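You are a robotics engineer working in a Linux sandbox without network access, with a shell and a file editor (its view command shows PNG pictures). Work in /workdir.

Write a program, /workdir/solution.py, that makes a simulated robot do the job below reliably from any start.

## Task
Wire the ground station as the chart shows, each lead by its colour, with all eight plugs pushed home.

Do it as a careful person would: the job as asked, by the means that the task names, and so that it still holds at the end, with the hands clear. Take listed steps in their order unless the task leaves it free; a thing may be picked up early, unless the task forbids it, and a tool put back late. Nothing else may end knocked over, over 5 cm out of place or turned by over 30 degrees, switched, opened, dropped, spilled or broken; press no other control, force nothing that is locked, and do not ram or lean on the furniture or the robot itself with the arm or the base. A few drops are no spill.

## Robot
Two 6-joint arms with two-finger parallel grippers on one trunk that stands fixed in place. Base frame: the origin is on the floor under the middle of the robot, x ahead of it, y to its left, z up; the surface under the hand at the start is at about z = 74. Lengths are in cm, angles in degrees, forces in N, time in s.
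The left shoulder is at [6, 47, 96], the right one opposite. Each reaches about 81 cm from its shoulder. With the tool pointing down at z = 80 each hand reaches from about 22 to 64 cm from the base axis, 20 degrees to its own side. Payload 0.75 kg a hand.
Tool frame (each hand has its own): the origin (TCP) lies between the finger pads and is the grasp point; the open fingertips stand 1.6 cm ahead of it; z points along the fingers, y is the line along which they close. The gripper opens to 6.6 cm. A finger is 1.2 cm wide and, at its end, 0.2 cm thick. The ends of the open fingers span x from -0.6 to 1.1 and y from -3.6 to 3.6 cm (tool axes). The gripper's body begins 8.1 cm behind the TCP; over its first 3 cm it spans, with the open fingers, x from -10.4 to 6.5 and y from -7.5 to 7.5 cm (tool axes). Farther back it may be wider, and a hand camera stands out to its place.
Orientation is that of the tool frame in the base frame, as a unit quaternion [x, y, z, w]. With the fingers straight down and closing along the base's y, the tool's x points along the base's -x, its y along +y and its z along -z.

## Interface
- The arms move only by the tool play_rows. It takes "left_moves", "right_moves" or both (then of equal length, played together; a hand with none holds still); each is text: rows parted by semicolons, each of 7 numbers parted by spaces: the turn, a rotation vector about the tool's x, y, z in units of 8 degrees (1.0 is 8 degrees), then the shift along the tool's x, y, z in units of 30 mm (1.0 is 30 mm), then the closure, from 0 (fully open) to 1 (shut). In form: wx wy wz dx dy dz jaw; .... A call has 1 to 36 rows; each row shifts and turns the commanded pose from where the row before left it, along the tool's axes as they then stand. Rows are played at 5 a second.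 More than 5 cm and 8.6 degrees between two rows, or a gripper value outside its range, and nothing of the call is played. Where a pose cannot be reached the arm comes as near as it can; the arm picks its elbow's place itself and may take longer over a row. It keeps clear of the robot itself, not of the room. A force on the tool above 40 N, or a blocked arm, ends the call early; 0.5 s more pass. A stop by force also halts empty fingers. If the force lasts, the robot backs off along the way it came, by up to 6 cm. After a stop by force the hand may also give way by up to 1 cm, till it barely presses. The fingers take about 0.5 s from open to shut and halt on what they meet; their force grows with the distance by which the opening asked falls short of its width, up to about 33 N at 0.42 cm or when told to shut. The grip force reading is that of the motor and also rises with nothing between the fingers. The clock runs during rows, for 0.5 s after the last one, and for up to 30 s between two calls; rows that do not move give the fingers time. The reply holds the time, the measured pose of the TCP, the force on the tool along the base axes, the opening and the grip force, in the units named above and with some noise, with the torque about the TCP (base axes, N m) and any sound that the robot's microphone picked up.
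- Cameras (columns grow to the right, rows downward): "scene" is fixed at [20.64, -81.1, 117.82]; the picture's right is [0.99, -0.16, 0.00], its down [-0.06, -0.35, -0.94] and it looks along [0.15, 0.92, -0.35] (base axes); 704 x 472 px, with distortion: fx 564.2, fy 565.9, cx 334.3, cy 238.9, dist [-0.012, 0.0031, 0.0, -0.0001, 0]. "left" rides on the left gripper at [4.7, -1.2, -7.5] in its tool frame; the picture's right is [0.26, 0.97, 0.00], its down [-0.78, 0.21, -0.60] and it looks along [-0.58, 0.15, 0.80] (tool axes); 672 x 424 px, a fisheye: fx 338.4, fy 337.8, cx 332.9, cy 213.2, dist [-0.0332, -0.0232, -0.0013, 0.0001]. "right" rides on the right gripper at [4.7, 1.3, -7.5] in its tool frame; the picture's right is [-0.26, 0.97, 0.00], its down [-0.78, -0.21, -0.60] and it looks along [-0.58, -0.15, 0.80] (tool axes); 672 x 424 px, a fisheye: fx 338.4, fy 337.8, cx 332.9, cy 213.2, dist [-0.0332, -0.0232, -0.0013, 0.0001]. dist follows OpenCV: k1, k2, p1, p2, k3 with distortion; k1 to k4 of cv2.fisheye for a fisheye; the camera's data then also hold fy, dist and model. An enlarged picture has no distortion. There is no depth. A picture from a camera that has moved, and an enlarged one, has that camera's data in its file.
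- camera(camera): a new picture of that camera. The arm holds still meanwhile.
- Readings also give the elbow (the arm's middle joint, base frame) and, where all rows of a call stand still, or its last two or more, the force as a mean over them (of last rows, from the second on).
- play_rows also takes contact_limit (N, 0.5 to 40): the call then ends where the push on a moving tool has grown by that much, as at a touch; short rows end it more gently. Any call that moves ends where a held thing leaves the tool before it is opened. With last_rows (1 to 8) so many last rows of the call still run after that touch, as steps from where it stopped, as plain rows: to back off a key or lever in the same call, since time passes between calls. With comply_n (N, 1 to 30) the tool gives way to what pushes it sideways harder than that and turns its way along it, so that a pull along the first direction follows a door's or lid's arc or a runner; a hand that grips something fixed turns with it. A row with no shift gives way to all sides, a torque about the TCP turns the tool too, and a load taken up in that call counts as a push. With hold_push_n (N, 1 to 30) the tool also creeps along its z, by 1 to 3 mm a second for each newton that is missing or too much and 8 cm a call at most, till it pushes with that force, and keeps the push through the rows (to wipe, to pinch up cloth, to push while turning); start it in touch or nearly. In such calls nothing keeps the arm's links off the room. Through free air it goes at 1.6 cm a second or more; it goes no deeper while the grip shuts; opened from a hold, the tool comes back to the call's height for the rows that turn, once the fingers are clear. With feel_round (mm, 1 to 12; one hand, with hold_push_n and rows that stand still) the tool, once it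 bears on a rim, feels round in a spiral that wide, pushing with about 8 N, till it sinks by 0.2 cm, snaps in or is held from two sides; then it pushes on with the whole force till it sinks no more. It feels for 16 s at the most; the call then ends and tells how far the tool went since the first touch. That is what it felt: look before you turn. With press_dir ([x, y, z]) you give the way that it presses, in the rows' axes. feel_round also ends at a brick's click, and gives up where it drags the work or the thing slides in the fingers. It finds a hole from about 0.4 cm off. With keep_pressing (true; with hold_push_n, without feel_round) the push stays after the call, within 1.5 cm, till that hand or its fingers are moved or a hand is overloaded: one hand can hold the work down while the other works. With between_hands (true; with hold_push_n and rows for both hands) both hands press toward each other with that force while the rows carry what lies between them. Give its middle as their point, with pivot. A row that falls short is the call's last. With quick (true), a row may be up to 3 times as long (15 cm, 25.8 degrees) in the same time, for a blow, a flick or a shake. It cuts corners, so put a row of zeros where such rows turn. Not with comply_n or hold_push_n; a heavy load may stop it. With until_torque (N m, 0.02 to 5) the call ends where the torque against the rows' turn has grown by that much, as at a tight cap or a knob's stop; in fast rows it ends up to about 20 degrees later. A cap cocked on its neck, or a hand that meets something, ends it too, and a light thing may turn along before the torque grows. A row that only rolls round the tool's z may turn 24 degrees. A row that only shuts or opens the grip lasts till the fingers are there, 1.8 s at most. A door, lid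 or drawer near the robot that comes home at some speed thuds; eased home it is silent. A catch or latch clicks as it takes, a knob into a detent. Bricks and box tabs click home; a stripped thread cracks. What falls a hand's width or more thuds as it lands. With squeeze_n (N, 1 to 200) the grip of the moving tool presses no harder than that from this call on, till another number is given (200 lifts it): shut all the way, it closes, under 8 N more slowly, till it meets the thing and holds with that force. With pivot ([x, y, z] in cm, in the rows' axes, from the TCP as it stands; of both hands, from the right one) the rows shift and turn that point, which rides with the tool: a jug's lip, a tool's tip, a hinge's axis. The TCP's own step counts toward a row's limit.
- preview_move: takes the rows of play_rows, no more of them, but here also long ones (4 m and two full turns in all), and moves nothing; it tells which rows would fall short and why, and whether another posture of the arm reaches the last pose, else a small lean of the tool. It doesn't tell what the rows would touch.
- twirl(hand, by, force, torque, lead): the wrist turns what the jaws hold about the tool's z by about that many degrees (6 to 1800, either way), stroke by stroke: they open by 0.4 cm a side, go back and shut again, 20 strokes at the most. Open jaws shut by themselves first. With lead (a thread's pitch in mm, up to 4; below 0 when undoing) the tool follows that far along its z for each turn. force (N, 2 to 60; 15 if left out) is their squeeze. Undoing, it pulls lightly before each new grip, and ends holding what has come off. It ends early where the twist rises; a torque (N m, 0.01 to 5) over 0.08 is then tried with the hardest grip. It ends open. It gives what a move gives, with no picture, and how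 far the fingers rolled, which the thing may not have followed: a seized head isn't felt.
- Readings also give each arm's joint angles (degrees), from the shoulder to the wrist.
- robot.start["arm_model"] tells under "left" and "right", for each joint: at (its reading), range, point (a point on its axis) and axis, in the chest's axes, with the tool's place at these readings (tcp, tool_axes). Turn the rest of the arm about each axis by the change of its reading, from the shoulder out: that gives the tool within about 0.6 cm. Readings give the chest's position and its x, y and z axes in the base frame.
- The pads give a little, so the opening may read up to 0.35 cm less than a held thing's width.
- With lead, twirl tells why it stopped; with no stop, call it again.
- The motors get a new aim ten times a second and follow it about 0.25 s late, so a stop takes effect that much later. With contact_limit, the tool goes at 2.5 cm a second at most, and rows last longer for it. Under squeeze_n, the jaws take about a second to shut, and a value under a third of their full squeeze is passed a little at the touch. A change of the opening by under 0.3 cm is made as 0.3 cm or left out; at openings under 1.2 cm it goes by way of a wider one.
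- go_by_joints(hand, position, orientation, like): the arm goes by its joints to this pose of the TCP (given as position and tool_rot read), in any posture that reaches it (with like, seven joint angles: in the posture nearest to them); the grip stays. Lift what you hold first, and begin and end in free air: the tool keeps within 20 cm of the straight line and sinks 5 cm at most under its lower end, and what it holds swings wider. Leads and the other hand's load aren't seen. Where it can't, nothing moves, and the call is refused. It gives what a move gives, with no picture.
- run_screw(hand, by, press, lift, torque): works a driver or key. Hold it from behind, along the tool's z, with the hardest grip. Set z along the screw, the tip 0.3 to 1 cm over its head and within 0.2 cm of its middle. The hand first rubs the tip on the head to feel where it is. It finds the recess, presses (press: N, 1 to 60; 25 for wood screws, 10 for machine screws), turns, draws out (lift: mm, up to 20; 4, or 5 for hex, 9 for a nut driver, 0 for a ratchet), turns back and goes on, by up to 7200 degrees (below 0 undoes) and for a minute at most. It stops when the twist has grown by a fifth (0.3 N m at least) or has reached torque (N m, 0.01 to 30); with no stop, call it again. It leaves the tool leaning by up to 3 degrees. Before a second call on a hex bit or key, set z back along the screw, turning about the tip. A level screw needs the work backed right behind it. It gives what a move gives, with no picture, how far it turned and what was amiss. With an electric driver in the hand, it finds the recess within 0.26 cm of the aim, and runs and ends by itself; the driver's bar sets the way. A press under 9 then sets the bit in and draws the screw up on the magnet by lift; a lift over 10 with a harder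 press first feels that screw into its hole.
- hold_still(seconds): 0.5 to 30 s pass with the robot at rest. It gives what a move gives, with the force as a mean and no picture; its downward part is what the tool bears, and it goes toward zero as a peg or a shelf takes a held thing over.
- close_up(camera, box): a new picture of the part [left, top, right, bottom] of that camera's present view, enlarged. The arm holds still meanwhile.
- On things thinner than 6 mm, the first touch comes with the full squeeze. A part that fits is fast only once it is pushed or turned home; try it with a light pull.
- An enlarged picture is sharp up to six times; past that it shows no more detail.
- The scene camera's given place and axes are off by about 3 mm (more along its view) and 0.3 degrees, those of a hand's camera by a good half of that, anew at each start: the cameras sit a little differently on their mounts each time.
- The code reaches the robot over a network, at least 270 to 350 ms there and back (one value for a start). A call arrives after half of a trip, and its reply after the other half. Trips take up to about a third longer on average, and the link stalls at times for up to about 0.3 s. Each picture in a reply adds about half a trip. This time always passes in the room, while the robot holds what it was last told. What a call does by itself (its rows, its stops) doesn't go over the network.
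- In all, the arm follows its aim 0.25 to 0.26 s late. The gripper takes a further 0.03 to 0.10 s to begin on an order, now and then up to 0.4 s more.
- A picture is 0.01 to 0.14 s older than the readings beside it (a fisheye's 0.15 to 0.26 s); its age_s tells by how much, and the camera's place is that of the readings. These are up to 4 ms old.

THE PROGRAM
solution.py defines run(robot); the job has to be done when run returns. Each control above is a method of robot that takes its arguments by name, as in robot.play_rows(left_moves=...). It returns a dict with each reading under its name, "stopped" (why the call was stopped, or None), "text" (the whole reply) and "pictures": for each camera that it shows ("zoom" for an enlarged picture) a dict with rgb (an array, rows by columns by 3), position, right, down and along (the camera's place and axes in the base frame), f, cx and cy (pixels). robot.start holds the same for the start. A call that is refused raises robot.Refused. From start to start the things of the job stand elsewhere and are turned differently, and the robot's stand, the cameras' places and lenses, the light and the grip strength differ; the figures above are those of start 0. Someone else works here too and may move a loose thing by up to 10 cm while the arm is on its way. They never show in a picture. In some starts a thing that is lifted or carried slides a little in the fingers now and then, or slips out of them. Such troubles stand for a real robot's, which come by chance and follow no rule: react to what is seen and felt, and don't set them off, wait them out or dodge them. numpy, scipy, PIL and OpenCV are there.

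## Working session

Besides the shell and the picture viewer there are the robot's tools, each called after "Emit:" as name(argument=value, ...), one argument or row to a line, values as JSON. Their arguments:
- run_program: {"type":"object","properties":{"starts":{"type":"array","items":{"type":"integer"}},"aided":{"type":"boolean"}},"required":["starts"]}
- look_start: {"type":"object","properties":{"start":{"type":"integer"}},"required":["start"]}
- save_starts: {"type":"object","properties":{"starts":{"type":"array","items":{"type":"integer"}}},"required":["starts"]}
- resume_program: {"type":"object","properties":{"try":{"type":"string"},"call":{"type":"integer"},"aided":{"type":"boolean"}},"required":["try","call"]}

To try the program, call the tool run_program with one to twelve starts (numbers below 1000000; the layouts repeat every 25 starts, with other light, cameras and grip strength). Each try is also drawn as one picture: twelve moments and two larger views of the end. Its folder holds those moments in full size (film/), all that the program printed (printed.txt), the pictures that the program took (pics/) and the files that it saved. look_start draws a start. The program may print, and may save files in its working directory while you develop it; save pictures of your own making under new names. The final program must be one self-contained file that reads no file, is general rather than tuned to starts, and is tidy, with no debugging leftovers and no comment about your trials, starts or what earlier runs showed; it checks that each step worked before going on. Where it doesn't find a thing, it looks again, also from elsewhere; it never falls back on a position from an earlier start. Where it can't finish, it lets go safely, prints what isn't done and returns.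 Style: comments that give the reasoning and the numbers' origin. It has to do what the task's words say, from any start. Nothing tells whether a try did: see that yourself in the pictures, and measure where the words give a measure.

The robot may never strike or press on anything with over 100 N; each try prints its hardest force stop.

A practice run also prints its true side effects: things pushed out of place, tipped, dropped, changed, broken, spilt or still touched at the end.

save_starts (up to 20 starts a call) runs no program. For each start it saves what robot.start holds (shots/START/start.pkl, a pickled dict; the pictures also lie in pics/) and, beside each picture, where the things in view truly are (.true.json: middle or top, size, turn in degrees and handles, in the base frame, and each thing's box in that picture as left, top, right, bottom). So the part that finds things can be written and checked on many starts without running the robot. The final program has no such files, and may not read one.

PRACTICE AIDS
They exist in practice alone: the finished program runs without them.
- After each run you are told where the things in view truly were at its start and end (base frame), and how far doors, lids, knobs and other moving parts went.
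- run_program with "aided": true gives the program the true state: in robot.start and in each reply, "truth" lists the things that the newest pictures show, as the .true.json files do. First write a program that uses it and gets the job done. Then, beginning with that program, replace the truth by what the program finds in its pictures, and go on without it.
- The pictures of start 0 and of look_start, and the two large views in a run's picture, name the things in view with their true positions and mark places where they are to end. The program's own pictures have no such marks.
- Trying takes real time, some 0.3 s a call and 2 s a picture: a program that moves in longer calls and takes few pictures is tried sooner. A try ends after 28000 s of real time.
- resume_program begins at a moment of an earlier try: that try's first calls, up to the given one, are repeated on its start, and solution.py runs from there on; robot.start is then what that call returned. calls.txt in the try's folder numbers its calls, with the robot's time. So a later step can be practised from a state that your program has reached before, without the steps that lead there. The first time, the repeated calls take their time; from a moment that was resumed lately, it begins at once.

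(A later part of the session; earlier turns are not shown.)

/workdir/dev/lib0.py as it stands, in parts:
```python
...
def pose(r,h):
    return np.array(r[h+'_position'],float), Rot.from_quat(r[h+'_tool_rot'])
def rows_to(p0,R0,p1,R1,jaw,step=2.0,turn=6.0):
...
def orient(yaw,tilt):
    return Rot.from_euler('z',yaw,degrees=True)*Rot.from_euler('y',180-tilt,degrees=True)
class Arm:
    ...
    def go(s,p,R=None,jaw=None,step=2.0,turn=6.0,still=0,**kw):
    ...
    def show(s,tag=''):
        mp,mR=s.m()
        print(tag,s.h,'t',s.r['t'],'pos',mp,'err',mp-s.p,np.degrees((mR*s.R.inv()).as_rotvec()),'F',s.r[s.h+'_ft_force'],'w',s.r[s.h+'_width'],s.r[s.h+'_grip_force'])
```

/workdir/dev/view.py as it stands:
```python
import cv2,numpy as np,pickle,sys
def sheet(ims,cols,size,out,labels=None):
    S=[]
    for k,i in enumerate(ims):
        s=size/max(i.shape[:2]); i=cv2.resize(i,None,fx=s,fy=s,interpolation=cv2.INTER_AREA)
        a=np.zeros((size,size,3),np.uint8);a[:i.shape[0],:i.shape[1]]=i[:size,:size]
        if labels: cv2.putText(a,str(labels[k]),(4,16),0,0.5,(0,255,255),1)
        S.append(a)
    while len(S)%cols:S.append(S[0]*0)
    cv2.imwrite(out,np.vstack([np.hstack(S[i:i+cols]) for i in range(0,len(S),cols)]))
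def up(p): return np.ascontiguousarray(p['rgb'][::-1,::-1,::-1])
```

```bash
cd /workdir; cat > solution.py <<'E'
import sys; sys.path.insert(0,'/workdir/dev')
from lib0 import *
def run(robot):
    log=[]
    def shot(a,box=None,tag=''):
        r=robot.camera(camera=a.h) if box is None else robot.close_up(camera=a.h,box=box)
        p=list(r['pictures'].values())[0]; p['tag']=tag; p['hand']=a.h; p['read']={k:v for k,v in a.r.items() if k not in('pictures','truth','arm_model')}; p['truth']=r.get('truth')
        log.append(p)
        return r
    R=Arm(robot,'right');L=Arm(robot,'left')
    for a,o,s in ((R,L,-1),(L,R,1)):
        o.go([30,-s*32,100],orient(0,0))
        a.go([35,s*12-3,96],orient(0,35),still=3);a.show()
        shot(a,None,'station')
        a.go([40,s*14-3,92],orient(0,-10),still=3);a.show()
        shot(a,None,'down')
        if abs(robot.start['left_position'][0]-33.91)<0.02:
            for jaw in (0,0.3,0.55,0.79,0.95):
                for tilt,z in ((-20,84),(0,82)):
                    a.go([38,s*34,z],orient(0,tilt),jaw=jaw,still=4)
                    shot(a,None,'finger')
            a.go([38,s*34,95],orient(0,0),jaw=0)
    pickle.dump(log,open('log.pkl','wb'))
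E
```

```text
(no output)
```

Emit:
run_program(
  starts=[0,5,6,7,9,14,18,22],
  aided=true,
)

```text
start 0: the program ran to its end; ended at 86 s after 52 calls; force stops 0; side effects: none; picture: runs/006_start0/film.png
truly, at the start (base frame, cm): power lead middle [30.9, -4.9, 74.3]; power plug middle [40.1, 2.8, 74.7], turned -68.0 degrees; power plug middle [42.8, -3.8, 74.7], turned -68.0 degrees; power lead middle [34.1, 20.7, 74.3]; power plug middle [45.6, 24.3, 74.7], turned -90.0 degrees; power plug middle [45.5, 17.1, 74.7], turned -90.0 degrees; video lead middle [34.8, -17.4, 74.3]; video plug middle [45.4, -11.1, 74.7], turned -76.0 degrees; video plug middle [47.1, -18.1, 74.7], turned -76.0 degrees; video lead middle [27.2, -22.3, 74.4]; video plug middle [39.5, -22.4, 74.7], turned -107.0 degrees; video plug middle [37.4, -29.3, 74.7], turned -107.0 degrees; propeller carton middle [42.0, 36.0, 74.9], turned -6.0 degrees; wiring chart middle [72.3, 5.7, 87.3], turned -84.0 degrees
truly, at the end (base frame, cm): power lead middle [30.9, -4.9, 74.3]; power plug middle [40.1, 2.8, 74.7], turned -68.0 degrees; power plug middle [42.8, -3.8, 74.7], turned -68.0 degrees; power lead middle [34.1, 20.7, 74.3]; power plug middle [45.6, 24.3, 74.7], turned -90.0 degrees; power plug middle [45.5, 17.1, 74.7], turned -90.0 degrees; video lead middle [34.8, -17.4, 74.3]; video plug middle [45.4, -11.1, 74.7], turned -76.0 degrees; video plug middle [47.1, -18.1, 74.7], turned -76.0 degrees; video lead middle [27.2, -22.3, 74.4]; video plug middle [39.5, -22.4, 74.7], turned -107.0 degrees; video plug middle [37.4, -29.3, 74.7], turned -107.0 degrees; propeller carton middle [42.0, 36.0, 74.9], turned -6.0 degrees; brown pizza-style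 box right side middle [41.8, 46.4, 74.1], turned to 0.0 degrees (shut 90.0, open 0.0); brown pizza-style box right front ear middle [32.6, 46.4, 74.1], turned to -0.0 degrees (shut 90.0, open 0.0); brown pizza-style box right back ear middle [50.9, 46.5, 74.1], turned to 0.0 degrees (shut 90.0, open 0.0)
truly, parts that move: brown pizza-style box right front ear turns from 90 (shut) to 0 (open) degrees: -0 at the start, -0 to -0 on the way, -0 at the end; brown pizza-style box right side turns from 90 (shut) to 0 (open) degrees: 0 at the start, 0 to 0 on the way, 0 at the end; brown pizza-style box right back ear turns from 90 (shut) to 0 (open) degrees: 0 at the start, 0 to 0 on the way, 0 at the end
 right t 5.8 pos [ 35.29 -15.01  96.5 ] err [ 0.29 -0.01  0.5 ] [ 0.29 -0.38 -0.15] F [0.6, 1.1, 2.5] w 6.59 0.1
 right t 9.3 pos [ 39.87 -17.    92.2 ] err [-0.13  0.    0.2 ] [ 0.22  0.1  -0.13] F [-8.7, -5.6, -0.7] w 6.59 0.0
 left t 48.4 pos [35.14  9.26 96.18] err [0.14 0.26 0.18] [-0.03  0.09  0.11] F [-3.5, 9.1, -1.4] w 6.59 0.1
 left t 52.0 pos [39.79 10.86 92.26] err [-0.21 -0.14  0.26] [ 0.03 -0.02  0.34] F [-9.5, 8.7, -1.4] w 6.59 0.1

start 5: the program ran to its end; ended at 21 s after 10 calls; force stops 0; side effects: none; picture: runs/006_start5/film.png
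truly, at the start (base frame, cm): power lead middle [35.9, 3.4, 74.3]; power plug middle [47.7, 5.5, 74.7], turned -97.0 degrees; power plug middle [46.8, -1.6, 74.7], turned -97.0 degrees; power lead middle [26.5, 14.6, 74.3]; power plug middle [38.5, 15.6, 74.7], turned -102.0 degrees; power plug middle [37.0, 8.6, 74.7], turned -102.0 degrees; video lead middle [28.2, -2.0, 74.4]; video plug middle [39.4, 2.8, 74.7], turned -84.0 degrees; video plug middle [40.2, -4.4, 74.7], turned -84.0 degrees; video lead middle [29.5, -15.0, 74.3]; video plug middle [41.0, -19.3, 74.7], turned -127.0 degrees; video plug middle [36.6, -25.0, 74.7], turned -127.0 degrees; propeller carton middle [42.0, 36.0, 74.9], turned -6.0 degrees
truly, at the end (base frame, cm): power lead middle [35.9, 3.4, 74.3]; power plug middle [47.7, 5.5, 74.7], turned -97.0 degrees; power plug middle [46.8, -1.6, 74.7], turned -97.0 degrees; power lead middle [26.5, 14.6, 74.3]; power plug middle [38.5, 15.6, 74.7], turned -102.0 degrees; power plug middle [37.0, 8.6, 74.7], turned -102.0 degrees; video lead middle [28.2, -2.0, 74.4]; video plug middle [39.4, 2.8, 74.7], turned -84.0 degrees; video plug middle [40.2, -4.4, 74.7], turned -84.0 degrees; video lead middle [29.5, -15.0, 74.3]; video plug middle [41.0, -19.3, 74.7], turned -127.0 degrees; video plug middle [36.6, -25.0, 74.7], turned -127.0 degrees; propeller carton middle [42.0, 36.0, 74.9], turned -6.0 degrees; wiring chart middle [76.5, 0.9, 87.3], turned -80.0 degrees; brown pizza-style box right side middle [41.8, 46.4, 74.1], turned to 0.0 degrees (shut 90.0, open 0.0); brown pizza-style box right front ear middle [32.6, 46.4, 74.1], turned to -0.0 degrees (shut 90.0, open 0.0)
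truly, parts that move: brown pizza-style box right front ear turns from 90 (shut) to 0 (open) degrees: -0 at the start, -0 to -0 on the way, -0 at the end; brown pizza-style box right side turns from 90 (shut) to 0 (open) degrees: 0 at the start, 0 to 0 on the way, 0 at the end; brown pizza-style box right back ear turns from 90 (shut) to 0 (open) degrees: 0 at the start, 0 to 0 on the way, 0 at the end
 right t 6.1 pos [ 35.25 -15.15  96.45] err [ 0.25 -0.15  0.45] [ 0.76 -0.17 -0.12] F [1.4, -0.1, 3.2] w 6.59 0.1
 right t 9.6 pos [ 39.75 -16.99  92.06] err [-0.25  0.01  0.06] [ 0.11  0.44 -0.01] F [-8.6, -6.3, -0.1] w 6.59 0.1
 left t 16.6 pos [34.96  9.31 96.29] err [-0.04  0.31  0.29] [0.07 0.2  0.14] F [-2.0, 8.1, -0.5] w 6.59 0.0
 left t 20.1 pos [39.77 10.96 92.36] err [-0.23 -0.04  0.36] [-0.23 -0.02  0.02] F [-10.4, 8.0, -1.9] w 6.59 0.1

start 6: the program ran to its end; ended at 20 s after 10 calls; force stops 0; side effects: none; picture: runs/006_start6/film.png
truly, at the start (base frame, cm): power lead middle [39.7, 15.1, 74.3]; power plug middle [50.7, 20.2, 74.7], turned -80.0 degrees; power plug middle [51.5, 13.1, 74.7], turned -83.0 degrees; power lead middle [30.9, 23.2, 74.3]; power plug middle [42.6, 20.7, 74.7], turned -119.0 degrees; power plug middle [39.0, 14.4, 74.8], turned -120.0 degrees; video lead middle [31.2, 8.1, 74.3]; video plug middle [43.5, 7.4, 74.7], turned -109.0 degrees; video plug middle [40.9, 0.7, 74.7], turned -111.0 degrees; video lead middle [29.9, -15.8, 74.3]; video plug middle [42.1, -16.5, 74.7], turned -110.0 degrees; video plug middle [39.6, -23.2, 74.7], turned -110.0 degrees; propeller carton middle [47.0, 41.0, 74.9], turned -6.0 degrees
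truly, at the end (base frame, cm): power lead middle [39.7, 15.1, 74.3]; power plug middle [50.7, 20.2, 74.7], turned -80.0 degrees; power plug middle [51.5, 13.1, 74.7], turned -83.0 degrees; power lead middle [30.9, 23.2, 74.3]; power plug middle [42.6, 20.7, 74.7], turned -119.0 degrees; power plug middle [39.0, 14.4, 74.8], turned -120.0 degrees; video lead middle [31.2, 8.1, 74.3]; video plug middle [43.5, 7.4, 74.7], turned -109.0 degrees; video plug middle [40.9, 0.7, 74.7], turned -111.0 degrees; video lead middle [29.9, -15.8, 74.3]; video plug middle [42.1, -16.5, 74.7], turned -110.0 degrees; video plug middle [39.6, -23.2, 74.7], turned -110.0 degrees; propeller carton middle [47.0, 41.0, 74.9], turned -6.0 degrees; brown pizza-style box right front ear middle [37.6, 51.4, 74.1], turned to -0.0 degrees (shut 90.0, open 0.0); brown pizza-style box right side middle [46.8, 51.4, 74.1], turned to 0.0 degrees (shut 90.0, open 0.0)
truly, parts that move: brown pizza-style box right front ear turns from 90 (shut) to 0 (open) degrees: -0 at the start, -0 to -0 on the way, -0 at the end; brown pizza-style box right side turns from 90 (shut) to 0 (open) degrees: 0 at the start, 0 to 0 on the way, 0 at the end; brown pizza-style box inner wall turns from 90 (shut) to 0 (open) degrees: -0 at the start, -0 to -0 on the way, -0 at the end
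 right t 5.1 pos [ 35.24 -15.12  95.77] err [ 0.24 -0.12 -0.23] [-0.48  0.2  -0.39] F [3.7, 6.9, -0.2] w 6.6 0.0
 right t 8.7 pos [ 39.77 -16.99  92.18] err [-0.23  0.01  0.18] [ 0.2  -0.13 -0.36] F [-8.9, -5.5, -0.8] w 6.6 0.0
 left t 15.8 pos [35.    9.26 96.05] err [0.   0.26 0.05] [ 0.29  0.09 -0.15] F [-2.8, 8.4, -2.1] w 6.6 0.0
 left t 19.4 pos [39.99 10.99 92.21] err [-0.01 -0.01  0.21] [-0.1  -0.02  0.12] F [-9.3, 8.8, -1.4] w 6.6 0.1

start 7: the program ran to its end; ended at 22 s after 10 calls; force stops 0; side effects: none; picture: runs/006_start7/film.png
truly, at the start (base frame, cm): power lead middle [36.3, -13.4, 74.4]; power plug middle [45.8, -6.1, 74.7], turned -68.0 degrees; power plug middle [47.6, -11.2, 74.7], turned -61.0 degrees; power lead middle [34.5, 7.5, 74.3]; power plug middle [46.4, 5.1, 74.7], turned -118.0 degrees; power plug middle [42.9, -1.2, 74.7], turned -119.0 degrees; video lead middle [39.0, -19.5, 74.4]; video plug middle [52.0, -19.7, 74.7], turned -102.0 degrees; video plug middle [48.2, -26.2, 74.7], turned -102.0 degrees; video lead middle [31.2, -39.4, 74.3]; video plug middle [39.8, -30.7, 74.7], turned -62.0 degrees; video plug middle [43.2, -37.0, 74.7], turned -62.0 degrees; propeller carton middle [47.0, 26.0, 74.9], turned -6.0 degrees
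truly, at the end (base frame, cm): power lead middle [36.3, -13.4, 74.4]; power plug middle [45.8, -6.1, 74.7], turned -68.0 degrees; power plug middle [47.6, -11.2, 74.7], turned -61.0 degrees; power lead middle [34.5, 7.5, 74.3]; power plug middle [46.4, 5.1, 74.7], turned -118.0 degrees; power plug middle [42.9, -1.2, 74.7], turned -119.0 degrees; video lead middle [39.0, -19.5, 74.4]; video plug middle [52.0, -19.7, 74.7], turned -102.0 degrees; video plug middle [48.2, -26.2, 74.7], turned -102.0 degrees; video lead middle [31.2, -39.4, 74.3]; video plug middle [39.8, -30.7, 74.7], turned -62.0 degrees; video plug middle [43.2, -37.0, 74.7], turned -62.0 degrees; propeller carton middle [47.0, 26.0, 74.9], turned -6.0 degrees; brown pizza-style box right front ear middle [37.6, 36.4, 74.1], turned to -0.0 degrees (shut 90.0, open 0.0); brown pizza-style box right side middle [46.8, 36.4, 74.1], turned to 0.0 degrees (shut 90.0, open 0.0); brown pizza-style box right back ear middle [55.9, 36.5, 74.1], turned to 0.0 degrees (shut 90.0, open 0.0)
truly, parts that move: brown pizza-style box right front ear turns from 90 (shut) to 0 (open) degrees: -0 at the start, -0 to -0 on the way, -0 at the end; brown pizza-style box inner wall turns from 90 (shut) to 0 (open) degrees: -0 at the start, -0 to -0 on the way, -0 at the end; brown pizza-style box wall top turns from 90 (shut) to 0 (open) degrees: -0 at the start, -0 to -0 on the way, -0 at the end; brown pizza-style box right side turns from 90 (shut) to 0 (open) degrees: 0 at the start, 0 to 0 on the way, 0 at the end; brown pizza-style box right back ear turns from 90 (shut) to 0 (open) degrees: 0 at the start, 0 to 0 on the way, 0 at the end
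 right t 7.1 pos [ 35.15 -15.15  96.4 ] err [ 0.15 -0.15  0.4 ] [ 0.29 -0.02 -0.15] F [0.7, 0.1, 3.6] w 6.6 0.0
 right t 10.6 pos [ 39.98 -17.04  92.05] err [-0.02 -0.04  0.05] [-0.36 -0.02 -0.2 ] F [-8.3, -6.1, -1.4] w 6.6 0.1
 left t 17.7 pos [34.87  9.52 96.18] err [-0.13  0.52  0.18] [-0.03  0.34  0.11] F [-3.0, 8.3, 0.4] w 6.6 0.1
 left t 21.1 pos [39.69 10.95 92.35] err [-0.31 -0.05  0.35] [-0.45  0.1   0.15] F [-8.9, 9.4, -0.6] w 6.6 0.0

start 9: the program ran to its end; ended at 23 s after 10 calls; force stops 0; side effects: none; picture: runs/006_start9/film.png
truly, at the start (base frame, cm): power lead middle [28.8, -6.8, 74.3]; power plug middle [40.0, -2.5, 74.7], turned -86.0 degrees; power plug middle [40.5, -9.7, 74.7], turned -86.0 degrees; power lead middle [27.9, -4.0, 74.4]; power plug middle [38.8, 1.0, 74.7], turned -83.0 degrees; power plug middle [39.8, -6.1, 74.7], turned -83.0 degrees; video lead middle [28.6, -25.5, 74.3]; video plug middle [39.4, -20.2, 74.7], turned -76.0 degrees; video plug middle [40.9, -26.6, 74.7], turned -80.0 degrees; video lead middle [29.0, -38.1, 74.3]; video plug middle [40.5, -35.3, 74.7], turned -89.0 degrees; video plug middle [40.9, -40.6, 74.7], turned -90.0 degrees; propeller carton middle [42.0, 26.0, 74.9], turned -6.0 degrees
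truly, at the end (base frame, cm): power lead middle [28.8, -6.8, 74.3]; power plug middle [40.0, -2.5, 74.7], turned -86.0 degrees; power plug middle [40.5, -9.7, 74.7], turned -86.0 degrees; power lead middle [27.9, -4.0, 74.4]; power plug middle [38.8, 1.0, 74.7], turned -83.0 degrees; power plug middle [39.8, -6.1, 74.7], turned -83.0 degrees; video lead middle [28.6, -25.5, 74.3]; video plug middle [39.4, -20.2, 74.7], turned -76.0 degrees; video plug middle [40.9, -26.6, 74.7], turned -80.0 degrees; video lead middle [29.0, -38.1, 74.3]; video plug middle [40.5, -35.3, 74.7], turned -89.0 degrees; video plug middle [40.9, -40.6, 74.7], turned -90.0 degrees; propeller carton middle [42.0, 26.0, 74.9], turned -6.0 degrees; brown pizza-style box right side middle [41.8, 36.4, 74.1], turned to 0.0 degrees (shut 90.0, open 0.0); brown pizza-style box right front ear middle [32.6, 36.4, 74.1], turned to -0.0 degrees (shut 90.0, open 0.0); brown pizza-style box right back ear middle [50.9, 36.5, 74.1], turned to 0.0 degrees (shut 90.0, open 0.0)
truly, parts that move: brown pizza-style box right front ear turns from 90 (shut) to 0 (open) degrees: -0 at the start, -0 to -0 on the way, -0 at the end; brown pizza-style box right side turns from 90 (shut) to 0 (open) degrees: 0 at the start, 0 to 0 on the way, 0 at the end; brown pizza-style box wall top turns from 90 (shut) to 0 (open) degrees: -0 at the start, -0 to -0 on the way, -0 at the end; brown pizza-style box right back ear turns from 90 (shut) to 0 (open) degrees: 0 at the start, 0 to 0 on the way, 0 at the end
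 right t 8.4 pos [ 35.03 -15.56  95.78] err [ 0.03 -0.56 -0.22] [-0.94 -0.02 -0.06] F [-3.6, -6.5, 0.4] w 6.6 0.0
 right t 12.0 pos [ 39.98 -17.15  91.96] err [-0.02 -0.15 -0.04] [-0.7  -0.24 -0.05] F [-8.7, -7.1, -1.0] w 6.6 0.0
 left t 19.3 pos [34.92  9.43 96.18] err [-0.08  0.43  0.18] [-0.36  0.31  0.01] F [-3.5, 9.1, -0.9] w 6.6 0.0
 left t 22.8 pos [39.77 11.06 92.17] err [-0.23  0.06  0.17] [-0.24  0.44 -0.09] F [-10.7, 10.0, -1.5] w 6.6 0.0

start 14: the program ran to its end; ended at 23 s after 10 calls; force stops 0; side effects: none; picture: runs/006_start14/film.png
truly, at the start (base frame, cm): power lead middle [31.8, -7.3, 76.4]; power plug middle [39.5, 0.3, 74.7], turned -79.0 degrees; power plug middle [43.8, -5.2, 74.9], turned 11.0 degrees; power lead middle [29.0, 5.8, 74.3]; power plug middle [38.5, 13.3, 74.7], turned -69.0 degrees; power plug middle [41.0, 6.6, 74.7], turned -69.0 degrees; video lead middle [32.8, -12.9, 74.3]; video plug middle [45.6, -12.0, 74.7], turned -96.0 degrees; video plug middle [42.9, -18.2, 74.7], turned -101.0 degrees; video lead middle [29.4, -29.6, 74.3]; video plug middle [40.8, -24.8, 74.7], turned -84.0 degrees; video plug middle [41.5, -32.0, 74.7], turned -84.0 degrees; propeller carton middle [42.0, 31.0, 74.9], turned -6.0 degrees
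truly, at the end (base frame, cm): power lead middle [31.8, -7.3, 76.4]; power plug middle [39.5, 0.3, 74.7], turned -79.0 degrees; power plug middle [43.8, -5.2, 74.9], turned 11.0 degrees; power lead middle [29.0, 5.8, 74.3]; power plug middle [38.5, 13.3, 74.7], turned -69.0 degrees; power plug middle [41.0, 6.6, 74.7], turned -69.0 degrees; video lead middle [32.8, -12.9, 74.3]; video plug middle [45.6, -12.0, 74.7], turned -96.0 degrees; video plug middle [42.9, -18.2, 74.7], turned -101.0 degrees; video lead middle [29.4, -29.6, 74.3]; video plug middle [40.8, -24.8, 74.7], turned -84.0 degrees; video plug middle [41.5, -32.0, 74.7], turned -84.0 degrees; propeller carton middle [42.0, 31.0, 74.9], turned -6.0 degrees; brown pizza-style box right side middle [41.8, 41.4, 74.1], turned to 0.0 degrees (shut 90.0, open 0.0); brown pizza-style box right front ear middle [32.6, 41.4, 74.1], turned to -0.0 degrees (shut 90.0, open 0.0); brown pizza-style box right back ear middle [50.9, 41.5, 74.1], turned to 0.0 degrees (shut 90.0, open 0.0)
truly, parts that move: brown pizza-style box right front ear turns from 90 (shut) to 0 (open) degrees: -0 at the start, -0 to -0 on the way, -0 at the end; brown pizza-style box right side turns from 90 (shut) to 0 (open) degrees: 0 at the start, 0 to 0 on the way, 0 at the end; brown pizza-style box wall top turns from 90 (shut) to 0 (open) degrees: -0 at the start, -0 to -0 on the way, -0 at the end; brown pizza-style box right back ear turns from 90 (shut) to 0 (open) degrees: 0 at the start, 0 to 0 on the way, 0 at the end
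 right t 7.8 pos [ 35.24 -15.16  96.39] err [ 0.24 -0.16  0.39] [ 0.   -0.75  0.  ] F [0.7, 0.0, 4.4] w 6.59 0.0
 right t 11.5 pos [ 39.9  -17.03  92.09] err [-0.1  -0.03  0.09] [-0.59 -0.36 -0.18] F [-9.9, -6.7, -0.9] w 6.59 0.0
 left t 18.7 pos [34.92  9.26 96.25] err [-0.08  0.26  0.25] [-0.4  -0.17  0.12] F [-2.3, 8.3, -0.9] w 6.59 0.0
 left t 22.4 pos [39.78 10.93 92.26] err [-0.22 -0.07  0.26] [-0.45 -0.13  0.15] F [-10.2, 9.3, -1.7] w 6.59 0.1

start 18: the program ran to its end; ended at 22 s after 10 calls; force stops 0; side effects: none; picture: runs/006_start18/film.png
truly, at the start (base frame, cm): power lead middle [38.5, -14.9, 74.3]; power plug middle [46.7, -6.2, 74.7], turned -61.0 degrees; power plug middle [50.3, -12.5, 74.7], turned -61.0 degrees; power lead middle [29.2, 0.1, 74.2]; power plug middle [41.2, 0.7, 74.7], turned -104.0 degrees; power plug middle [39.4, -6.2, 74.7], turned -104.0 degrees; video lead middle [38.0, -20.0, 74.5]; video plug middle [50.3, -17.0, 74.7], turned -91.0 degrees; video plug middle [49.2, -24.0, 74.7], turned -88.0 degrees; video lead middle [39.2, -30.7, 74.3]; video plug middle [51.1, -27.7, 74.7], turned -93.0 degrees; video plug middle [50.7, -34.9, 74.7], turned -93.0 degrees; propeller carton middle [47.0, 26.0, 74.9], turned -6.0 degrees; brown pizza-style box right front ear middle [37.6, 36.4, 74.1], turned to -0.0 degrees (shut 90.0, open 0.0); brown pizza-style box right side middle [46.8, 36.4, 74.1], turned to 0.0 degrees (shut 90.0, open 0.0); brown pizza-style box right back ear middle [55.9, 36.5, 74.1], turned to 0.0 degrees (shut 90.0, open 0.0)
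truly, at the end (base frame, cm): power lead middle [38.5, -14.9, 74.3]; power plug middle [46.7, -6.2, 74.7], turned -61.0 degrees; power plug middle [50.3, -12.5, 74.7], turned -61.0 degrees; power lead middle [29.2, 0.1, 74.2]; power plug middle [41.2, 0.7, 74.7], turned -104.0 degrees; power plug middle [39.4, -6.2, 74.7], turned -104.0 degrees; video lead middle [38.0, -20.0, 74.5]; video plug middle [50.3, -17.0, 74.7], turned -91.0 degrees; video plug middle [49.2, -24.0, 74.7], turned -88.0 degrees; video lead middle [39.2, -30.7, 74.3]; video plug middle [51.1, -27.7, 74.7], turned -93.0 degrees; video plug middle [50.7, -34.9, 74.7], turned -93.0 degrees; propeller carton middle [47.0, 26.0, 74.9], turned -6.0 degrees; brown pizza-style box right front ear middle [37.6, 36.4, 74.1], turned to -0.0 degrees (shut 90.0, open 0.0); brown pizza-style box right side middle [46.8, 36.4, 74.1], turned to 0.0 degrees (shut 90.0, open 0.0); brown pizza-style box right back ear middle [55.9, 36.5, 74.1], turned to 0.0 degrees (shut 90.0, open 0.0)
truly, parts that move: brown pizza-style box right front ear turns from 90 (shut) to 0 (open) degrees: -0 at the start, -0 to -0 on the way, -0 at the end; brown pizza-style box right side turns from 90 (shut) to 0 (open) degrees: 0 at the start, 0 to 0 on the way, 0 at the end; brown pizza-style box right back ear turns from 90 (shut) to 0 (open) degrees: 0 at the start, 0 to 0 on the way, 0 at the end; brown pizza-style box inner wall turns from 90 (shut) to 0 (open) degrees: -0 at the start, -0 to -0 on the way, -0 at the end; brown pizza-style box wall top turns from 90 (shut) to 0 (open) degrees: -0 at the start, -0 to -0 on the way, -0 at the end
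 right t 7.1 pos [ 35.13 -15.34  95.9 ] err [ 0.13 -0.34 -0.1 ] [-0.62 -0.06 -0.32] F [-3.6, -8.5, -0.4] w 6.61 0.1
 right t 10.5 pos [ 39.92 -16.97  92.05] err [-0.08  0.03  0.05] [-0.45 -0.02  0.15] F [-8.5, -6.5, -1.6] w 6.61 0.1
 left t 17.5 pos [35.04  9.32 96.1 ] err [0.04 0.32 0.1 ] [-0.03  0.2   0.47] F [-3.8, 8.7, -1.0] w 6.61 0.0
 left t 21.0 pos [39.76 10.87 92.27] err [-0.24 -0.13  0.27] [-0.14 -0.02 -0.33] F [-10.2, 8.1, -1.8] w 6.61 0.0

start 22: the program ran to its end; ended at 23 s after 10 calls; force stops 0; side effects: none; picture: runs/006_start22/film.png
truly, at the start (base frame, cm): power lead middle [36.0, -10.4, 74.3]; power plug middle [47.2, -6.2, 74.7], turned -87.0 degrees; power plug middle [47.7, -13.4, 74.7], turned -87.0 degrees; power lead middle [32.8, -0.2, 74.3]; power plug middle [41.1, 8.6, 74.7], turned -61.0 degrees; power plug middle [44.6, 2.3, 74.7], turned -61.0 degrees; video lead middle [26.9, -15.2, 74.4]; video plug middle [36.9, -10.8, 74.7], turned -85.0 degrees; video plug middle [39.7, -14.9, 74.7], turned -77.0 degrees; video lead middle [34.8, -41.9, 74.3]; video plug middle [43.0, -32.8, 74.7], turned -59.0 degrees; video plug middle [46.7, -39.0, 74.7], turned -59.0 degrees; propeller carton middle [42.0, 26.0, 74.9], turned -6.0 degrees; brown pizza-style box right front ear middle [32.6, 36.4, 74.1], turned to -0.0 degrees (shut 90.0, open 0.0); brown pizza-style box right side middle [41.8, 36.4, 74.1], turned to 0.0 degrees (shut 90.0, open 0.0); brown pizza-style box right back ear middle [50.9, 36.5, 74.1], turned to 0.0 degrees (shut 90.0, open 0.0)
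truly, at the end (base frame, cm): power lead middle [36.0, -10.4, 74.3]; power plug middle [47.2, -6.2, 74.7], turned -87.0 degrees; power plug middle [47.7, -13.4, 74.7], turned -87.0 degrees; power lead middle [32.8, -0.2, 74.3]; power plug middle [41.1, 8.6, 74.7], turned -61.0 degrees; power plug middle [44.6, 2.3, 74.7], turned -61.0 degrees; video lead middle [26.9, -15.2, 74.4]; video plug middle [36.9, -10.8, 74.7], turned -85.0 degrees; video plug middle [39.7, -14.9, 74.7], turned -77.0 degrees; video lead middle [34.8, -41.9, 74.3]; video plug middle [43.0, -32.8, 74.7], turned -59.0 degrees; video plug middle [46.7, -39.0, 74.7], turned -59.0 degrees; propeller carton middle [42.0, 26.0, 74.9], turned -6.0 degrees; brown pizza-style box right side middle [41.8, 36.4, 74.1], turned to 0.0 degrees (shut 90.0, open 0.0); brown pizza-style box right front ear middle [32.6, 36.4, 74.1], turned to -0.0 degrees (shut 90.0, open 0.0); brown pizza-style box right back ear middle [50.9, 36.5, 74.1], turned to 0.0 degrees (shut 90.0, open 0.0)
truly, parts that move: brown pizza-style box right front ear turns from 90 (shut) to 0 (open) degrees: -0 at the start, -0 to -0 on the way, -0 at the end; brown pizza-style box right side turns from 90 (shut) to 0 (open) degrees: 0 at the start, 0 to 0 on the way, 0 at the end; brown pizza-style box right back ear turns from 90 (shut) to 0 (open) degrees: 0 at the start, 0 to 0 on the way, 0 at the end; brown pizza-style box wall top turns from 90 (shut) to 0 (open) degrees: -0 at the start, -0 to -0 on the way, -0 at the end
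 right t 7.2 pos [ 35.35 -15.11  96.45] err [ 0.35 -0.11  0.45] [ 0.32 -0.17 -0.26] F [1.1, 0.5, 2.9] w 6.6 0.0
 right t 11.0 pos [ 40.01 -16.95  92.02] err [0.01 0.05 0.02] [-0.25  0.1  -0.21] F [-7.8, -6.1, -1.5] w 6.6 0.0
 left t 18.3 pos [34.69  9.38 96.26] err [-0.31  0.38  0.26] [ 0.   -0.02  0.  ] F [-3.4, 7.8, -1.1] w 6.6 0.1
 left t 22.3 pos [39.89 10.94 92.22] err [-0.11 -0.06  0.22] [-0.08 -0.13  0.35] F [-8.9, 8.3, -1.1] w 6.6 0.0
```

```bash
cd /workdir; python3 -c "
import sys;sys.path.insert(0,'dev')
from view import *
ims=[]
for s in (6,9,14,18):
    L=pickle.load(open(f'runs/006_start{s}/log.pkl','rb'))
    ims.append(np.hstack([up(L[i]) for i in (0,1,3)]))
cv2.imwrite('pics/a.png',np.vstack(ims))
"
```

```text
(no output)
```

View /workdir/pics/a.png

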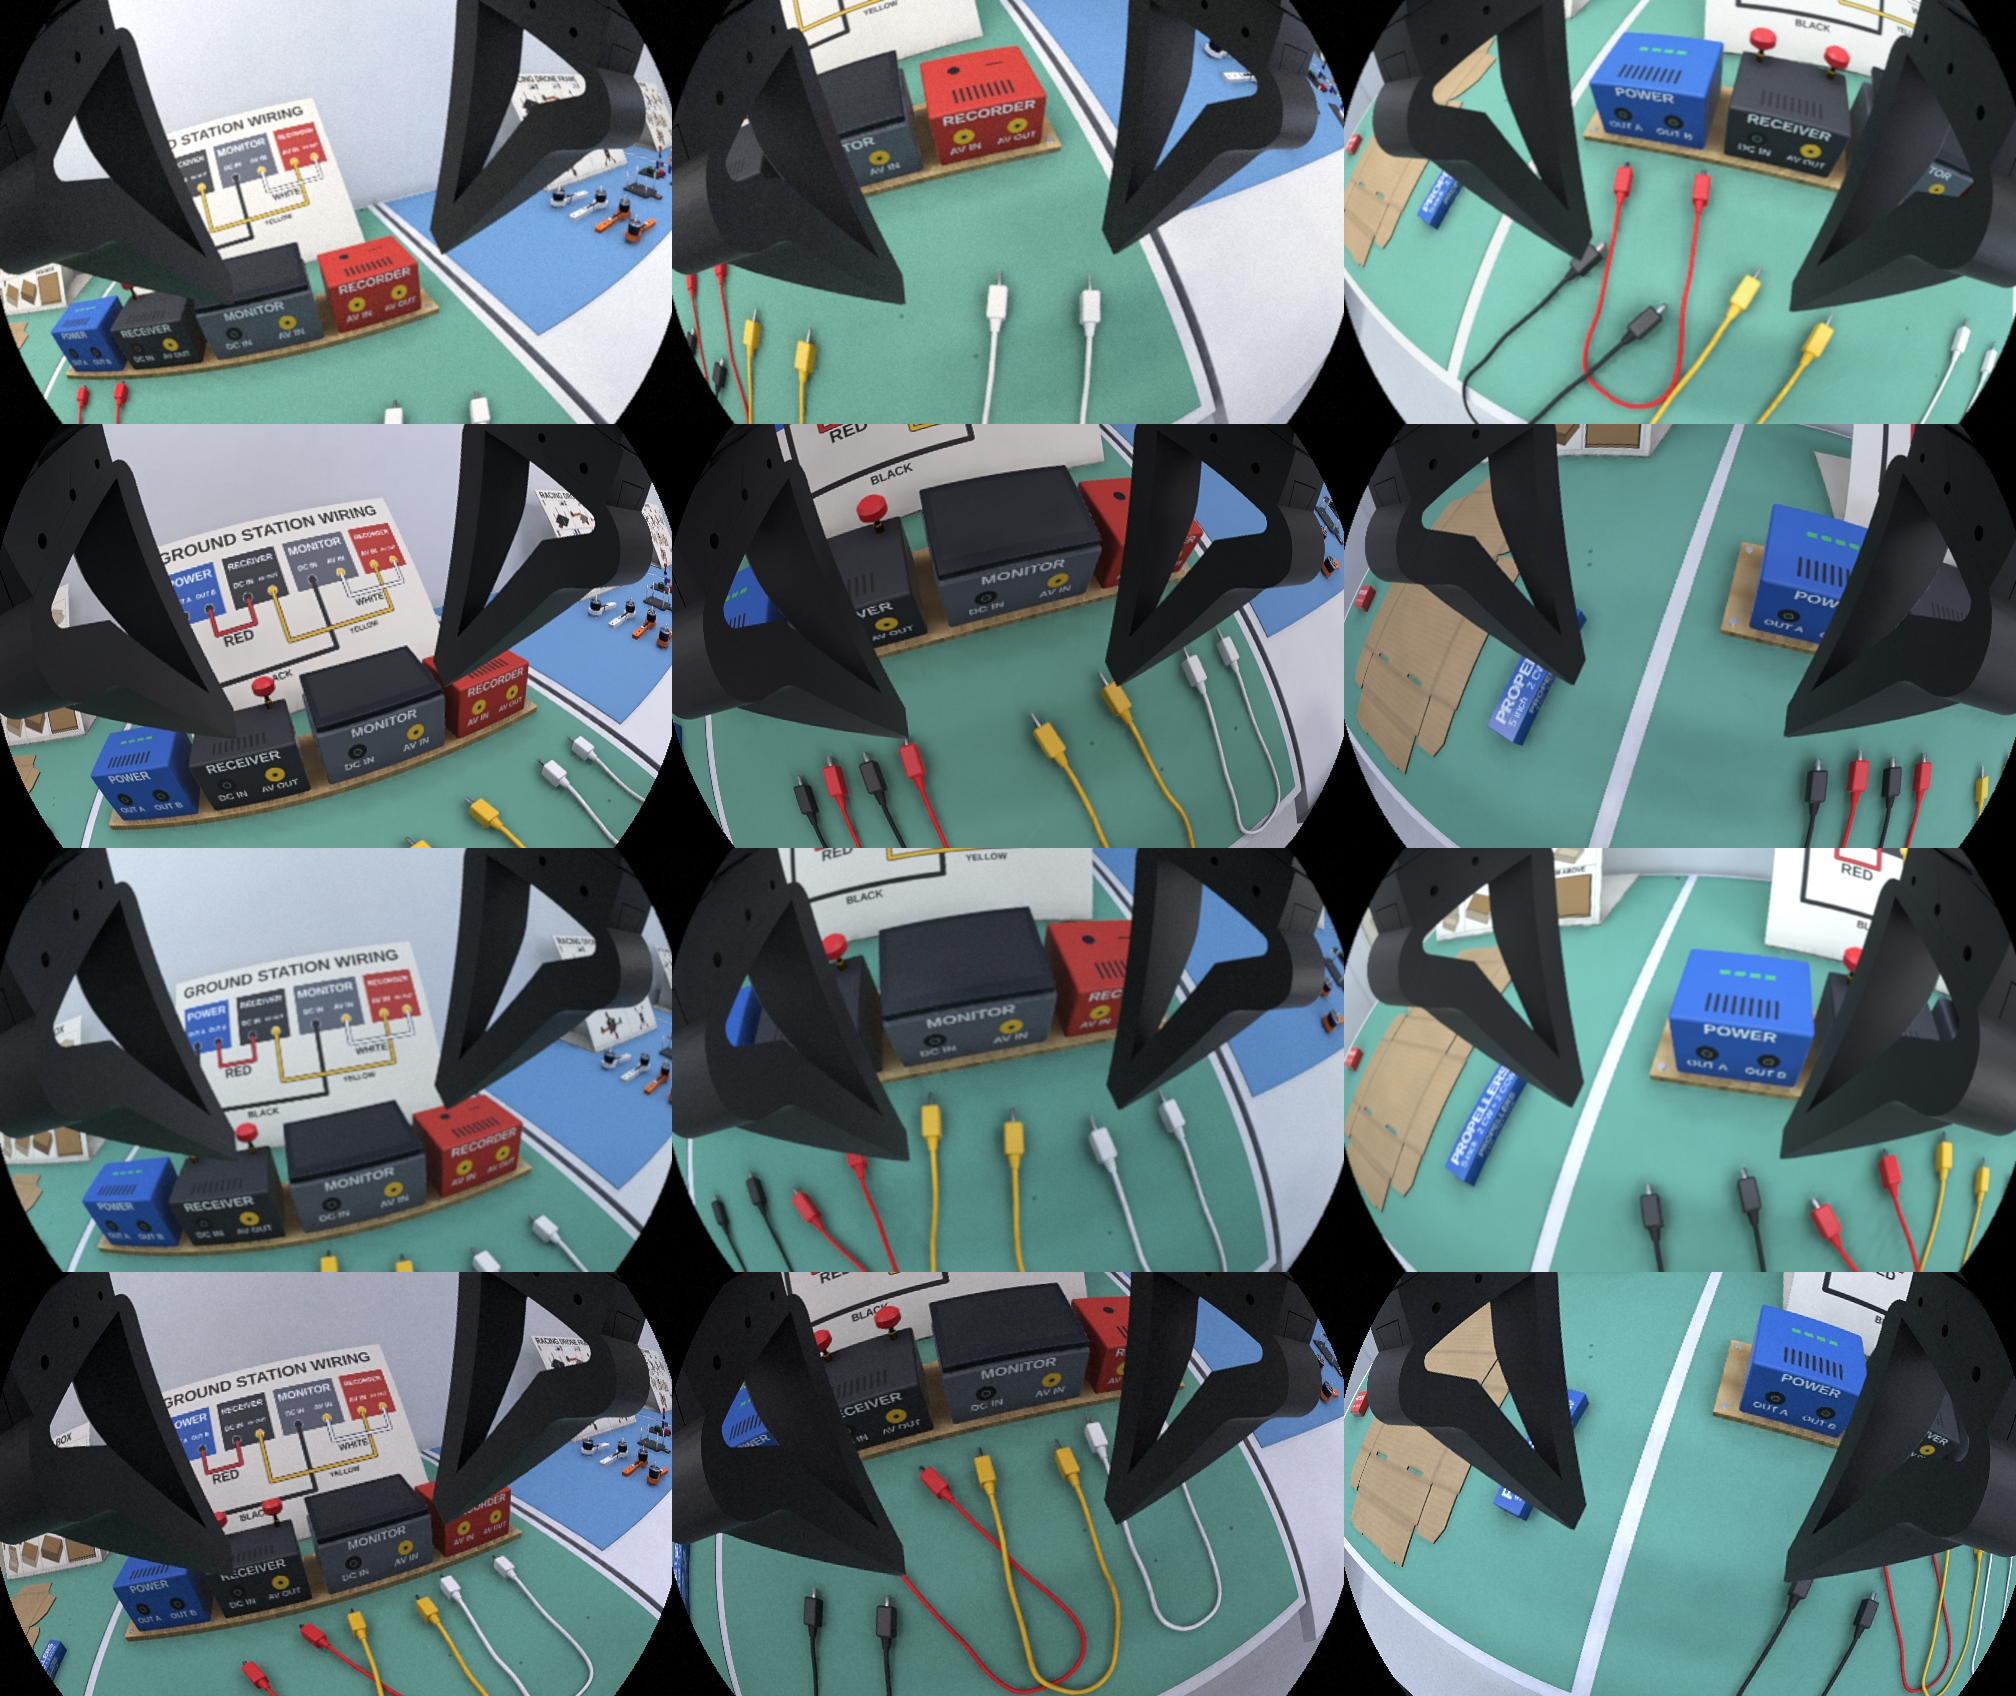

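```bash
cd /workdir; cat > dev/carve.py <<'E'
import sys;sys.path.insert(0,'dev')
from view import *
from scipy.spatial.transform import Rotation as Rot
from scipy.spatial import ConvexHull
from scipy.optimize import minimize
np.set_printoptions(precision=2,suppress=True,linewidth=200)
L=[p for p in pickle.load(open('runs/006_start0/log.pkl','rb')) if p['tag']=='finger']
def proj(p,P):
    q=(P-p['t'])@p['Rc'];r=np.hypot(q[:,0],q[:,1]);th=np.arctan2(r,q[:,2]);k=p['dist']
    d=th*(1+k[0]*th**2+k[1]*th**4+k[2]*th**6+k[3]*th**8)/r
    return np.stack([q[:,0]*d*p['f']+p['cx'],q[:,1]*d*p['fy']+p['cy']],1)
V=[]
for a,b in zip(L[::2],L[1::2]):
    h=a['hand'];T=Rot.from_quat(a['read'][h+'_tool_rot']).as_matrix()
    a['t']=T.T@(a['position']-a['read'][h+'_position']);a['Rc']=T.T@np.array([a['right'],a['down'],a['along']]).T
    a['w']=a['read'][h+'_width']
    a['mx']=np.maximum(a['rgb'],b['rgb'])
    V.append(a)
pickle.dump(V,open('dev/fing.pkl','wb'))
print([v['w'] for v in V],V[0]['t'],V[5]['t'])
F=np.array([[-0.6,0,1.6],[0.6,0,1.6],[0.6,0.25,1.6],[-0.6,0.25,1.6]])
ims=[]
for v in (V[0],V[3]):
    im=cv2.resize(np.ascontiguousarray((255*(v['mx'][::-1,::-1,::-1]/255)**0.6).astype(np.uint8)),None,fx=2,fy=2,interpolation=cv2.INTER_CUBIC)
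    for x in range(0,672,50): cv2.line(im,(2*x,0),(2*x,848),(0,255,255),1);cv2.putText(im,str(x),(2*x+2,840),0,0.45,(0,0,255),1)
    for y in range(0,424,50): cv2.line(im,(0,2*y),(1344,2*y),(0,255,255),1);cv2.putText(im,str(y),(2,2*y+14),0,0.45,(0,0,255),1)
    for s in(1,-1):
        for q in proj(v,(F+[0,v['w']/2,0])*[1,s,1]): cv2.circle(im,(int(2*(671-q[0])),int(2*(423-q[1]))),3,(255,0,255),-1)
    ims.append(im)
cv2.imwrite('pics/a.png',np.vstack(ims))
E
python3 dev/carve.py
```

```text
[6.59, 4.6, 3.0, 1.4, 0.39, 6.59, 4.6, 3.0, 1.4, 0.39] [ 4.78  1.29 -7.57] [ 4.82 -1.23 -7.55]
```

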